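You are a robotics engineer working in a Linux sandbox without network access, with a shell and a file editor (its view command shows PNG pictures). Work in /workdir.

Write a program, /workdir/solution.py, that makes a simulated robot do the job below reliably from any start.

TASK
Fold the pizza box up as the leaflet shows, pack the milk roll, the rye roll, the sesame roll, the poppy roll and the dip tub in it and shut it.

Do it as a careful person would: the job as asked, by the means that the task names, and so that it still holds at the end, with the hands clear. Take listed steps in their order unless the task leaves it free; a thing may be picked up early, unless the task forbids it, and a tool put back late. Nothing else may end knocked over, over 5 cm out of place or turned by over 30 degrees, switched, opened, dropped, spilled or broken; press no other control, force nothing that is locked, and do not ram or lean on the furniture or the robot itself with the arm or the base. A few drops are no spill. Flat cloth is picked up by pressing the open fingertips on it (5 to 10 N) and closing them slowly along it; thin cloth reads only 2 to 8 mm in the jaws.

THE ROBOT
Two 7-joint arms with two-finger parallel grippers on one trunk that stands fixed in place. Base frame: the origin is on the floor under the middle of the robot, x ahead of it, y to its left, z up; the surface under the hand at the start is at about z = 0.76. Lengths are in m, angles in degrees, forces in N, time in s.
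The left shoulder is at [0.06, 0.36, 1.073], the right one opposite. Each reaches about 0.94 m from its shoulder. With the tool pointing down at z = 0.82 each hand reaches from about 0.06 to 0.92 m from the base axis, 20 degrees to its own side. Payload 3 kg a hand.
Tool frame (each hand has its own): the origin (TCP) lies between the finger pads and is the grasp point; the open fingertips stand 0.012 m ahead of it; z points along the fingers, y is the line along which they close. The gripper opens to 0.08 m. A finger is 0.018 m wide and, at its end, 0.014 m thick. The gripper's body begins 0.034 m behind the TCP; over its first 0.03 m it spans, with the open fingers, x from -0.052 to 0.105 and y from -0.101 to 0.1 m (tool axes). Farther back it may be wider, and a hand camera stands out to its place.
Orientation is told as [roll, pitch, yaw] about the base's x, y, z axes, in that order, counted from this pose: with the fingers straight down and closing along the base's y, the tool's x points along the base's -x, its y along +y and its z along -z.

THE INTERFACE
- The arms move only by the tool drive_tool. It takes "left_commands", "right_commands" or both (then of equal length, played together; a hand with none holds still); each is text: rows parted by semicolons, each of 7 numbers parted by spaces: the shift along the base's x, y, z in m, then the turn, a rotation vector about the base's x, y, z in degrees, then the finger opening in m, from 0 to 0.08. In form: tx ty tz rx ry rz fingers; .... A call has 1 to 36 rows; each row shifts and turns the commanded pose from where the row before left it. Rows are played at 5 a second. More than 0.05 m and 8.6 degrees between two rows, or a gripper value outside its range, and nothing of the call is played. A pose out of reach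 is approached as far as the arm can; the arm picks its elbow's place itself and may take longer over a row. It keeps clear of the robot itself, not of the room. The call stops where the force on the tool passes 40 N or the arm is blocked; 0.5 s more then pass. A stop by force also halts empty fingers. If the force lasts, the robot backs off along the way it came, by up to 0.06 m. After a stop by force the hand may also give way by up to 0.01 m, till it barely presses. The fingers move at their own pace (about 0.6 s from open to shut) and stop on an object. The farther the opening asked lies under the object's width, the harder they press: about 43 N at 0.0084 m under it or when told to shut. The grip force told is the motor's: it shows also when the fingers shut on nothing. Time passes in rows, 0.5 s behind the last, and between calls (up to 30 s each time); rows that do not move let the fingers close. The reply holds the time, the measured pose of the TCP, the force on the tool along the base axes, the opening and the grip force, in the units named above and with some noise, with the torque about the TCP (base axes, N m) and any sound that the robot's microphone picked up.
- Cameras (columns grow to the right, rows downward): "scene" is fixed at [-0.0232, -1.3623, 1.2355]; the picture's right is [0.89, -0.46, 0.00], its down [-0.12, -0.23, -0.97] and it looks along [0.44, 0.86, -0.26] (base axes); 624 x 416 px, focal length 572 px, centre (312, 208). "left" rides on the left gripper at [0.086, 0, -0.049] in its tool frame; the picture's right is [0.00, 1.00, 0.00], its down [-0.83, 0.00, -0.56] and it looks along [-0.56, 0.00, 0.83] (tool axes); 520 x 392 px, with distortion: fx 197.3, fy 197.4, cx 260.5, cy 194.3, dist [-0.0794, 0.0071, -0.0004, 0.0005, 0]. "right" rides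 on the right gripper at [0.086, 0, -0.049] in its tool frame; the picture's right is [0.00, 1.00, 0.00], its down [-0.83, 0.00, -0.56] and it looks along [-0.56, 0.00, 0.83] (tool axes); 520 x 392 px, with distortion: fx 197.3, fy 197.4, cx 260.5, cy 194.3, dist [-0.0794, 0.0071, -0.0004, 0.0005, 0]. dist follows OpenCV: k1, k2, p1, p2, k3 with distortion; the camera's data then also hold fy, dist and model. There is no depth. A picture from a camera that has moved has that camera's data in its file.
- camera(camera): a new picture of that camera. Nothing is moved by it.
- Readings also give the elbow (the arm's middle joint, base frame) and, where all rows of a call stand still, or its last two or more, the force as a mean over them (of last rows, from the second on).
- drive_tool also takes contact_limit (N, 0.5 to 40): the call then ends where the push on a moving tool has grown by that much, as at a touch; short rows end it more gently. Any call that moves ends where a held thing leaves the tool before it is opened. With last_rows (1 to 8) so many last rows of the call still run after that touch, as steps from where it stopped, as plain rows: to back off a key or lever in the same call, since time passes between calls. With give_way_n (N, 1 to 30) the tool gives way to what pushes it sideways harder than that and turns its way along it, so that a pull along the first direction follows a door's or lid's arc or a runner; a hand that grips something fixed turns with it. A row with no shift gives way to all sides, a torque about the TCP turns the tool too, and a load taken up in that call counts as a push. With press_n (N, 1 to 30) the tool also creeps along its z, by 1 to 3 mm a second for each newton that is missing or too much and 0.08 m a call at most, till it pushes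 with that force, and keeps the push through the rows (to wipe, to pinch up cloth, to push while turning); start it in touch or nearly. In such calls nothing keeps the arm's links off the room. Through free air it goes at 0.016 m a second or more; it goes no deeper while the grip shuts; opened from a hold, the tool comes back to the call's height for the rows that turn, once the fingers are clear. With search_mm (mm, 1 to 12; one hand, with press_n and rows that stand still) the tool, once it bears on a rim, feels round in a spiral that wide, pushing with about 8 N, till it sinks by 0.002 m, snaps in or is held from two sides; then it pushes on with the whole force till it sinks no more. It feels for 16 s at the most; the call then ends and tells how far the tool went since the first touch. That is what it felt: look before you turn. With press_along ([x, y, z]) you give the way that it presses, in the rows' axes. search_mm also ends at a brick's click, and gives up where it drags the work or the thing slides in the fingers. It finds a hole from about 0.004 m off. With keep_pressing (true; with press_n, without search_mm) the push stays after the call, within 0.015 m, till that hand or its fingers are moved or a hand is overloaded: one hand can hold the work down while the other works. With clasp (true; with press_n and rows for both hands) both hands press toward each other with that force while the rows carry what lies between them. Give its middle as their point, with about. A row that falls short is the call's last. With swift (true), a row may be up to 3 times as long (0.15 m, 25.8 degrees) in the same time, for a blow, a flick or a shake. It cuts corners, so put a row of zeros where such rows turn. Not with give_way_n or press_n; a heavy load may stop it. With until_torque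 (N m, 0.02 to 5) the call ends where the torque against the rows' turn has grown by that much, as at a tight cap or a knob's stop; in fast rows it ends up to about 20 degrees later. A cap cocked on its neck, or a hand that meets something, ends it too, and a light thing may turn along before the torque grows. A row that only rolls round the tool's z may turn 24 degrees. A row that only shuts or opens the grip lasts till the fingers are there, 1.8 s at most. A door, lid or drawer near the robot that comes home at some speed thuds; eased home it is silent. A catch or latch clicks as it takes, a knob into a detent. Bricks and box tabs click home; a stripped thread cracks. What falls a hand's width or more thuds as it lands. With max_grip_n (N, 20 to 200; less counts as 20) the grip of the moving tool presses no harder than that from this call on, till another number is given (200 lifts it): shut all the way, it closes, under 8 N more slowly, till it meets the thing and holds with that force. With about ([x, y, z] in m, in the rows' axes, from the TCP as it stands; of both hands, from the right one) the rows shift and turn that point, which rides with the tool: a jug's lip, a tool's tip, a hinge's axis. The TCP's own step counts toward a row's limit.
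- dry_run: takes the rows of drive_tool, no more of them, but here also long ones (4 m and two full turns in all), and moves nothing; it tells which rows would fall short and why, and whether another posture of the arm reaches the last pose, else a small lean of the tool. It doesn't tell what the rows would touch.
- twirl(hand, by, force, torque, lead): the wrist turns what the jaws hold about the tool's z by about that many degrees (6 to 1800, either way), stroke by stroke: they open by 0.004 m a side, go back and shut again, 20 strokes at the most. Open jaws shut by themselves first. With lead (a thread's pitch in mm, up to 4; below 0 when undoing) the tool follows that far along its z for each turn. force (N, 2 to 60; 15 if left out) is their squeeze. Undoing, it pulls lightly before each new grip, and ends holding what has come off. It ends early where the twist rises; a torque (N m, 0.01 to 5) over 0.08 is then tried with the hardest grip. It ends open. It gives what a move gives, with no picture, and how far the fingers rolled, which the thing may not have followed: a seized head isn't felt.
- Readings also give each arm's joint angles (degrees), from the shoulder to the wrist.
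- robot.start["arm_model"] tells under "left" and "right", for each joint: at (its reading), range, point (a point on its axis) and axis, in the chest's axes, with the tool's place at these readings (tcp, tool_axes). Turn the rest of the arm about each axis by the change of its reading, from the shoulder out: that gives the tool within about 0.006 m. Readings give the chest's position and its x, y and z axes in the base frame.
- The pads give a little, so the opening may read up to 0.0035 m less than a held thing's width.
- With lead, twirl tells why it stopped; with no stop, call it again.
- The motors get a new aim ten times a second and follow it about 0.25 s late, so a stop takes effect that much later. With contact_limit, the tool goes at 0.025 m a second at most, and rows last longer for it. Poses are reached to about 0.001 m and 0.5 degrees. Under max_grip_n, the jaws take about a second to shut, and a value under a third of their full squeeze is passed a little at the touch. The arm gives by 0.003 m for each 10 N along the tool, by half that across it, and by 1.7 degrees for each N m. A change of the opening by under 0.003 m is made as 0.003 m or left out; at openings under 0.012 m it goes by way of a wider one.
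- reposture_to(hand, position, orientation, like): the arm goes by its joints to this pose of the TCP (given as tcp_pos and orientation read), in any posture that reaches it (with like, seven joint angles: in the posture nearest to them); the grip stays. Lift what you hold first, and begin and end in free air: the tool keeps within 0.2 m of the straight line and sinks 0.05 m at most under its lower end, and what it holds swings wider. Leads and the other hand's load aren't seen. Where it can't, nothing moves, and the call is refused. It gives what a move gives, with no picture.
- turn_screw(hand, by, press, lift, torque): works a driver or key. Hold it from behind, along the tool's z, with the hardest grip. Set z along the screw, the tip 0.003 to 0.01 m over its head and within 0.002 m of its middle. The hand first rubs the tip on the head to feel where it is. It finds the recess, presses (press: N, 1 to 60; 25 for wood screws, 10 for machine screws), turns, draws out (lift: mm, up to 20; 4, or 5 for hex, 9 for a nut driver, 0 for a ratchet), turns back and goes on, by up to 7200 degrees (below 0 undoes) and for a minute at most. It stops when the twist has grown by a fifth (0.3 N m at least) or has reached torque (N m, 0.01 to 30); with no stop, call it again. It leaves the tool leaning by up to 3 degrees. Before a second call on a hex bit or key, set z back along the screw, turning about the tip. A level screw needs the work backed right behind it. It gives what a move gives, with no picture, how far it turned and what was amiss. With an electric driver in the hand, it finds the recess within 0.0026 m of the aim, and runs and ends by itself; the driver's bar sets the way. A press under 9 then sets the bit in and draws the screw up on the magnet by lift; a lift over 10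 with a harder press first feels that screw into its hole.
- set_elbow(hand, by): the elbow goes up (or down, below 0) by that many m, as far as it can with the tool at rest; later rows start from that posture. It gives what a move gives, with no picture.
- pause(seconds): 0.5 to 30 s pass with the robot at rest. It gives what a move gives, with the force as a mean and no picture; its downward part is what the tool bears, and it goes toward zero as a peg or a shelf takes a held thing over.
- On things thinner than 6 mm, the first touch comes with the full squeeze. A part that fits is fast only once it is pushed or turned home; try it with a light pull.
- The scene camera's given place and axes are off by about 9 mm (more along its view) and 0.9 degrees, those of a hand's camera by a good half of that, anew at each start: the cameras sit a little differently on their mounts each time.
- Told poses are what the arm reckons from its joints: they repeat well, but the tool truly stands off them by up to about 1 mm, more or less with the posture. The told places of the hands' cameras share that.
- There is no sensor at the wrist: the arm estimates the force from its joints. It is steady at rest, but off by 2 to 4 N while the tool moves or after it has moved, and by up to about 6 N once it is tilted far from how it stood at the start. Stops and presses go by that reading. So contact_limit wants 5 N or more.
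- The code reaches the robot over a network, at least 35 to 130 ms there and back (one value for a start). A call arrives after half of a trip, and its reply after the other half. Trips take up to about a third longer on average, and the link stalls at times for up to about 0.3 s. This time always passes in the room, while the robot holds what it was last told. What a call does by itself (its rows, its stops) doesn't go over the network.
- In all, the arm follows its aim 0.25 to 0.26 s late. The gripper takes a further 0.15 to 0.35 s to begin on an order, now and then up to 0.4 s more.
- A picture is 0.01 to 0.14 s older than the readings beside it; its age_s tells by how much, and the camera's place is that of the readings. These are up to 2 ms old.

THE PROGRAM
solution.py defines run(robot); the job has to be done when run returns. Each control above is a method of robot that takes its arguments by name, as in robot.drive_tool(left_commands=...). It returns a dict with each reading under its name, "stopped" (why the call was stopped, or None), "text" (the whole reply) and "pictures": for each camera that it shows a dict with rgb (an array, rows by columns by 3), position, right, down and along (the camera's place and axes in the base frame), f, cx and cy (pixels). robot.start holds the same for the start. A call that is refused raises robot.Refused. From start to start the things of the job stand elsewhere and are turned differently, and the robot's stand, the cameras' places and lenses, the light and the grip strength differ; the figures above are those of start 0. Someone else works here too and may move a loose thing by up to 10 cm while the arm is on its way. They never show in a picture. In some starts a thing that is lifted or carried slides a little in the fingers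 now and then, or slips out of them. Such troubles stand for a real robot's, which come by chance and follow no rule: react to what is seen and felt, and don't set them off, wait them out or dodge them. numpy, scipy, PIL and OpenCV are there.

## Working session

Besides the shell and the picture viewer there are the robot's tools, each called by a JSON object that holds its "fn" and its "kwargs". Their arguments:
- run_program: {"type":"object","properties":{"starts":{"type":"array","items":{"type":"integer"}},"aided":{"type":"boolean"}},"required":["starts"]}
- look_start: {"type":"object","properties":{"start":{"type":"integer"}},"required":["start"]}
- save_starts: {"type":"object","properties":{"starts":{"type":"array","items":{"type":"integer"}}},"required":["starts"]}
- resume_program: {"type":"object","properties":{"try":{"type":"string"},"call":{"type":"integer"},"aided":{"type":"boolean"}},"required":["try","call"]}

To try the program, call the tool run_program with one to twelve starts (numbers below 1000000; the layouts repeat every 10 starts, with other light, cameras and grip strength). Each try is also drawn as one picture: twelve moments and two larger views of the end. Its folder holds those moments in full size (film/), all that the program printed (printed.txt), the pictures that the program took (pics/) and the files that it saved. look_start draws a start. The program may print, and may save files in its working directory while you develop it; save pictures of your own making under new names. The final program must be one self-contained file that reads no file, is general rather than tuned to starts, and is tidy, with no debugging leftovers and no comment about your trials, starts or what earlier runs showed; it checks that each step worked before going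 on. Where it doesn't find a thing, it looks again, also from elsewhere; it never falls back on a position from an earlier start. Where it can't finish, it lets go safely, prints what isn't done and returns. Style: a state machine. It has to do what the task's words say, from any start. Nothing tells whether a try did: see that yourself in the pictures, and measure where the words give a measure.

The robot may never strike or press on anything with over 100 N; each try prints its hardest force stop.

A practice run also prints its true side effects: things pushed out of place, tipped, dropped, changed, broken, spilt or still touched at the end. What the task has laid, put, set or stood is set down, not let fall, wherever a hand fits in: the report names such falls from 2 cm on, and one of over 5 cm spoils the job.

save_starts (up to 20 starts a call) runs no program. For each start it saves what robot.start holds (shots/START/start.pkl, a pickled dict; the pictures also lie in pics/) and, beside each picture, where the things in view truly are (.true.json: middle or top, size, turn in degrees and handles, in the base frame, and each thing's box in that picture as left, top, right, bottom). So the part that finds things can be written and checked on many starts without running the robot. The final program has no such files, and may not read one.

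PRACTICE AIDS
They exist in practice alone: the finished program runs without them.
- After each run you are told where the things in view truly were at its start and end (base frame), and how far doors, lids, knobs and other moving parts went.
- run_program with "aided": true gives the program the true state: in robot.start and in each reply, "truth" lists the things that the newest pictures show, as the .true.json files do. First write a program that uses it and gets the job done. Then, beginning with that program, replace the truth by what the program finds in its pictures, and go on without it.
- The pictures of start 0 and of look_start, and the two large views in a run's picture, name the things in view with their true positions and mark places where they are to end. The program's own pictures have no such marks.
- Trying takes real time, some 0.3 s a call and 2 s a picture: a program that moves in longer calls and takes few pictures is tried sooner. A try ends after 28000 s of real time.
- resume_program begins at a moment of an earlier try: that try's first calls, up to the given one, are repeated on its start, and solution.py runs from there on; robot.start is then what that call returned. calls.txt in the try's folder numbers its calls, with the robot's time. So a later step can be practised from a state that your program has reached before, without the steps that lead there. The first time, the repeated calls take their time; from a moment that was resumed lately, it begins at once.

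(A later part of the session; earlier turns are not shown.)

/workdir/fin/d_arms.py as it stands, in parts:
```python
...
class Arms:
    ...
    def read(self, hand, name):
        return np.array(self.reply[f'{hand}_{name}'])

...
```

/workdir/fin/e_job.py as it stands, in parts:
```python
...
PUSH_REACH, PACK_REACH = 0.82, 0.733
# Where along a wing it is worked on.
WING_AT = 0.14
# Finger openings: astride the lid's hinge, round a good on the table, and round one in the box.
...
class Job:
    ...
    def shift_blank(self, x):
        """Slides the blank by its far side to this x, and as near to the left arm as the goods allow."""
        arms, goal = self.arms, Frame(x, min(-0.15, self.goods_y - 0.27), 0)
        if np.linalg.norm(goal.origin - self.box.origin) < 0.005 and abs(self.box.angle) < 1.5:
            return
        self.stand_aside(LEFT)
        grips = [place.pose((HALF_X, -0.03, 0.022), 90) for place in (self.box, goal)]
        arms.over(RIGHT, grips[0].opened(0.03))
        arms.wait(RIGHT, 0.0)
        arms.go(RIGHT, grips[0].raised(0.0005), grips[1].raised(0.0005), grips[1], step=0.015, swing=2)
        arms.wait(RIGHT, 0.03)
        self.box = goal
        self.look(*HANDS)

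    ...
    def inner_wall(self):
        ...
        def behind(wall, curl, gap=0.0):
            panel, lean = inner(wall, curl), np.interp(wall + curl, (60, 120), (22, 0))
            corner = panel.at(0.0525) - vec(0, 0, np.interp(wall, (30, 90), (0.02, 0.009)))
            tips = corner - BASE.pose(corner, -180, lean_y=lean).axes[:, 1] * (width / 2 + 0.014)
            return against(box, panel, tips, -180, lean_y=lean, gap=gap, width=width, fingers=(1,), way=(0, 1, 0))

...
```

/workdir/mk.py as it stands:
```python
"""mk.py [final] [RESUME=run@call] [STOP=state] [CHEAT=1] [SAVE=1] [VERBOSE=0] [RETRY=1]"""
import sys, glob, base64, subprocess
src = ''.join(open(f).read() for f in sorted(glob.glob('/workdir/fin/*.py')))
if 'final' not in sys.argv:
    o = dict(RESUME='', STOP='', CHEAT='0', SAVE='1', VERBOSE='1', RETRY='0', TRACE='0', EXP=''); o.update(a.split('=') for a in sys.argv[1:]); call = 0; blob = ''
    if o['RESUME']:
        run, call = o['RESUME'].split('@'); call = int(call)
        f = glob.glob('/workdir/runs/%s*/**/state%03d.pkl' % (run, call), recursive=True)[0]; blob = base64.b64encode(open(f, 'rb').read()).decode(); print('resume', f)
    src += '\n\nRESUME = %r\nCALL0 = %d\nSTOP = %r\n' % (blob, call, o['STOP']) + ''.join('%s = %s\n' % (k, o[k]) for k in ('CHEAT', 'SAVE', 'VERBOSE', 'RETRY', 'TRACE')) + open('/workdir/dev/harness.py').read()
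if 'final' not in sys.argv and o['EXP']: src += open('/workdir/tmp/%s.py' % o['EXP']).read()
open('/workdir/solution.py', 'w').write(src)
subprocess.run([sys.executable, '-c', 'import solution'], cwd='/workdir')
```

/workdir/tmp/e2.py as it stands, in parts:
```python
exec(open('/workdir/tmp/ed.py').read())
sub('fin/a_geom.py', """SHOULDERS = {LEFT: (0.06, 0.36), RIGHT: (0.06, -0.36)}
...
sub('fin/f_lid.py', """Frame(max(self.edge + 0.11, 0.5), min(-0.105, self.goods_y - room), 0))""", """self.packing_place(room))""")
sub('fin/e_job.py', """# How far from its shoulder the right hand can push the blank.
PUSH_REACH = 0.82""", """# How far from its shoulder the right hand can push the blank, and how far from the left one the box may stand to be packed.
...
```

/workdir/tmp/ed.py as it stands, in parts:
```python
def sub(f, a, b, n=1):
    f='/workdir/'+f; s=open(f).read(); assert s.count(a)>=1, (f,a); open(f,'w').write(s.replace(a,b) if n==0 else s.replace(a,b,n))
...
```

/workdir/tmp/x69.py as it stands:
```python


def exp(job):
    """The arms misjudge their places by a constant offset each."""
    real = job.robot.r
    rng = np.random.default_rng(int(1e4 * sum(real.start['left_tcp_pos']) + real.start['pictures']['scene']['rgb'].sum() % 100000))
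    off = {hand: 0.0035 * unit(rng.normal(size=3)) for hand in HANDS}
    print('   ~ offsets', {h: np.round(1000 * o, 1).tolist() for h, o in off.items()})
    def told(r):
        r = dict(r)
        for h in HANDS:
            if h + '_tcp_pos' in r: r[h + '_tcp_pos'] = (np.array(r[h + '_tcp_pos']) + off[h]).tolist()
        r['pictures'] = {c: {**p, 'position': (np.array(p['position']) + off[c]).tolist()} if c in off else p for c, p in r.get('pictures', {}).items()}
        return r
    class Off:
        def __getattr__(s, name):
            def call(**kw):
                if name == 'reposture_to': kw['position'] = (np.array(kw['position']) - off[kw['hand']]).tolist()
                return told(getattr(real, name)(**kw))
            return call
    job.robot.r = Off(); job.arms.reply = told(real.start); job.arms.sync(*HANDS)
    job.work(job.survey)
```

```bash
cd /workdir && grep -h "| fw [0-9]*/[0-9?]*$" runs/0[89]*/log.txt runs/1*/log.txt 2>/dev/null | sed 's/.*| fw //' | sort | uniq -c | awk '{printf "%s x%s, ", $2, $1}'; echo; python - <<'EOF'
exec(open('/workdir/tmp/ed.py').read())
sub('fin/e_job.py', "min(-0.15, self.goods_y - 0.27)", "min(-0.15, self.goods_y - FRONT_ROOM)")
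sub('fin/e_job.py', "# Where along a wing it is worked on.\n", "# How far the blank's middle stays from the goods, so that the hand at its front wall does not come down on them.\nFRONT_ROOM = 0.3\n# Where along a wing it is worked on.\n")
sub('fin/e_job.py', "np.interp(wall, (30, 90), (0.02, 0.009))", "np.interp(wall, (30, 90), (0.016, 0.009))")
EOF
python dev/goodsgap.py 0249; python dev/dry.py 0123456789 | grep -v "gap=-3(hand/hand inner\|gap=7(hand/hand look\|ml=8(j4 flap" | tr '\n' ' '; cat dev/grid.py | head -30
```

```text
16/14 x1, 36/? x2, 38/? x1, 39/? x4, 40/? x35, 41/? x21, 42/? x1, 43/? x2, 
== layout 0
inner_wall     goodsl=-5(z42 inner_wall+33)
back_wall      goodsl=4(z38 back_wall+15)
raise_lid      goodsl=-137(z39 raise_lid+25)
== layout 2
inner_wall     goodsl=-5(z42 inner_wall+33)
wings          goodsl=-8(z38 wings+12)
raise_lid      goodsl=-119(z39 raise_lid+25)
== layout 4
inner_wall     goodsl=-5(z42 inner_wall+33)
back_wall      goodsl=4(z38 back_wall+15)
raise_lid      goodsl=-137(z39 raise_lid+25)
== layout 9
inner_wall     goodsl=-5(z42 inner_wall+33)
raise_lid      goodsl=-87(z39 raise_lid+25)
== layout 0 time 792.8000000000263 == layout 1 time 811.4000000000301 == layout 2 time 814.0000000000306 == layout 3 time 810.8000000000301 == layout 4 time 811.2000000000301 == layout 5 time 794.6000000000267 == layout 6 time 814.0000000000306 == layout 7 time 810.2000000000297 == layout 8 time 795.2000000000269 == layout 9 time 810.8000000000301 """Dry runs over a grid of plausible layouts; lists the distinct findings."""
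import sys, os, re, io, contextlib, collections, multiprocessing as mp
src = open('/workdir/dev/dry.py').read(); exec(src[:src.index('for i in map')])
def one(L):
    global x, y, th, edge, item_y
    dx, dy, bx, by, th, gy = L; x, y, edge, item_y = bx + dx, by + dy, .4 + dx, gy + dy
    s = pickle.load(open('/workdir/shots/0/start.pkl', 'rb'))
    r = F(edge, {h: s[h + '_joint angles'] for h in HANDS}); job = Dry(r); state = job.survey; out = []
    while state:
        name = state.__name__; state = state()
        out += [(name, k, v[1], v[0]) for k, v in r.worst.items() if v[0] < {'m': 2, 'g': 5, 'e': -1.5, 't': 5, 'l': 0}[k[0]] and name not in ('inner_wall', 'lock_tabs')]; r.reset()
        if name == os.environ.get('STOP'): break
    return L, out
DX = eval(os.environ.get('DX', '(-.05, 0, .05, .1)')); DY = eval(os.environ.get('DY', '(0, -.05, -.1, -.15)'))
G = [(dx, dy, *b) for dx in DX for dy in DY for b in ((.63, -.15, -30, .16), (.63, -.2, 30, .11))]
with mp.Pool(2) as P: R = P.map(one, G)
D = collections.defaultdict(dict)
for L, out in R:
    for name, k, where, v in out:
        key = '%g,%g%s' % (L[0] * 100, L[1] * 100, '+-'[L[4] < 0]); d = D[name, k]; d[key] = min(d.get(key, (999,)), (round(v), where))
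for (name, k), d in D.items(): print(name, k, min(d.values())[1], ' '.join('%s:%d' % (a, b[0]) for a, b in d.items()))
```

```bash
cd /workdir && time STOP=lock_tabs python dev/grid.py | cut -c1-260; cp -r fin tmp/fin_new; sed -i 's/^FRONT_ROOM = 0.3/FRONT_ROOM = 0.27/' fin/e_job.py; echo ---- old; STOP=lock_tabs python dev/grid.py | cut -c1-260; sed -i 's/^FRONT_ROOM = 0.27/FRONT_ROOM = 0.3/' fin/e_job.py; diff -r fin tmp/fin_new && rm -r tmp/fin_new
```

```text
start_far_side gap hand/fore2 start_far_side+21 -5,-15+:-2 10,-15+:-3
near_side gap link7/base fold_side+14<near_side+3 -5,-15+:-26 0,-15+:1
front_ears leanl  fold_ear+15<fold_ears+4 0,-15+:-2 5,-10+:-2 5,-15-:-2 5,-15+:-12 10,-5+:-2 10,-10-:-2 10,-10+:-12 10,-15-:-12 10,-15+:-15
square_sides leanl  square_sides+8 0,-15+:-5 5,-10+:-4 5,-15-:-4 5,-15+:-15 10,-5+:-4 10,-10-:-4 10,-10+:-14 10,-15-:-14 10,-15+:-15
start_far_side leanl  start_far_side+5 5,-15+:-5 10,-10+:-8 10,-15+:-15
far_side leanl  far_side+1 5,-15+:-4 10,-10+:-7 10,-15+:-15
place_blank leanr  place_blank+33 10,0+:-4 10,-5+:-1
survey leanr  survey+13 10,-15+:-2
start_far_side errl  start_far_side+5 10,-15+:-20
start_far_side ml j4 start_far_side+8 10,-15+:-8
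near_side leanl  fold_side+16<near_side+3 10,-15+:-11
far_side errl  far_side+1 10,-15+:-20
front_ears errl  fold_ear+15<fold_ears+4 10,-15+:-20
front_ears ml j4 fold_ear+16<fold_ears+4 10,-15+:-8
square_sides errl  square_sides+8 10,-15+:-25
square_sides ml j4 square_sides+8 10,-15+:2
---- old
start_far_side gap hand/fore2 start_far_side+21 -5,-15+:-2 10,-15+:-3
near_side gap link7/base fold_side+14<near_side+3 -5,-15+:-26 0,-15+:1
start_far_side leanl  start_far_side+5 5,-15+:-5 10,-10+:-8 10,-15+:-15
far_side leanl  far_side+1 5,-15+:-4 10,-10+:-7 10,-15+:-15
front_ears leanl  fold_ear+14<fold_ears+4 5,-15+:-5 10,-10+:-6 10,-15-:-6 10,-15+:-15
square_sides leanl  square_sides+8 5,-15+:-8 10,-10+:-8 10,-15-:-8 10,-15+:-15
place_blank leanr  place_blank+33 10,0+:-4 10,-5+:-1
survey leanr  survey+13 10,-15+:-2
start_far_side errl  start_far_side+5 10,-15+:-20
start_far_side ml j4 start_far_side+8 10,-15+:-8
near_side leanl  fold_side+16<near_side+3 10,-15+:-11
far_side errl  far_side+1 10,-15+:-20
square_sides errl  square_sides+8 10,-15+:-4
real	1m22.162s
user	2m39.397s
sys	0m0.080s
```

```bash
cd /workdir && grep -n "FRONT_ROOM" fin/*.py; ls tmp | grep fin_; diff -r tmp/fin_v7 fin
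```

```text
fin/e_job.py:12:FRONT_ROOM = 0.3
fin/e_job.py:294:        arms, goal = self.arms, Frame(x, min(-0.15, self.goods_y - FRONT_ROOM), 0)
fin_0430
fin_before_place
fin_v2
fin_v3
fin_v5
fin_v6
fin_v7
diff -r tmp/fin_v7/d_arms.py fin/d_arms.py
20a21
>         self.height_error = dict.fromkeys(HANDS, 0.0)
28c29,30
<         return Pose.from_axes(self.read(hand, 'tcp_pos'), axes, self.aim[hand].yaw, self.aim[hand].width)
---
>         told = Pose.from_axes(self.read(hand, 'tcp_pos'), axes, self.aim[hand].yaw, self.aim[hand].width)
>         return told.raised(-self.height_error[hand])
98,99c100,101
<         self.reply = self.robot.reposture_to(hand=hand, position=pose.p.tolist(), orientation=orientation.tolist(),
<                                              like=[float(angle) for angle in like])
---
>         self.reply = self.robot.reposture_to(hand=hand, position=pose.raised(self.height_error[hand]).p.tolist(),
>                                              orientation=orientation.tolist(), like=[float(angle) for angle in like])
103a106,117
> 
>     def touch(self, hand, pose):
>         """Sets the fingertips down lightly at a pose, and learns by how much the arm misjudges its height."""
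>         self.over(hand, pose.raised(0.012))
>         for depth in (0.002, 0.004, 0.006, 0.008):
>             self.go(hand, pose.raised(-depth), step=0.002)
>             held_up = self.measured(hand).p[2] - self.aim[hand].p[2]
>             if held_up > 0.0013:
>                 self.height_error[hand] += held_up - depth
>                 self.aim[hand] = self.aim[hand].raised(depth - held_up)
>                 return self.go(hand, pose.raised(0.012), step=0.01)
>         raise Failed(f'the {hand} hand does not feel the card')
diff -r tmp/fin_v7/e_job.py fin/e_job.py
10a11,12
> # How far the blank's middle stays from the goods, so that the hand at its front wall does not come down on them.
> FRONT_ROOM = 0.3
184a187
>         arms.touch(RIGHT, box.pose((0.05, GRAVITY_Y, CARD), 180, width=0.08))
206c209
<         def at(place, gap=0.0, height=0.001):
---
>         def at(place, gap=0.0, height=0.0005):
225a229
>             arms.touch(LEFT, self.box.pose((0.03, 0.1, CARD), -180, width=0.08))
290c294
<         arms, goal = self.arms, Frame(x, min(-0.15, self.goods_y - 0.27), 0)
---
>         arms, goal = self.arms, Frame(x, min(-0.15, self.goods_y - FRONT_ROOM), 0)
410c414
<             corner = panel.at(0.0525) - vec(0, 0, np.interp(wall, (30, 90), (0.02, 0.009)))
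---
>             corner = panel.at(0.0525) - vec(0, 0, np.interp(wall, (30, 90), (0.016, 0.009)))
```

```bash
cd /workdir && python mk.py SAVE=0 VERBOSE=0 RETRY=1 EXP=x69
```

```text
(no output)
```

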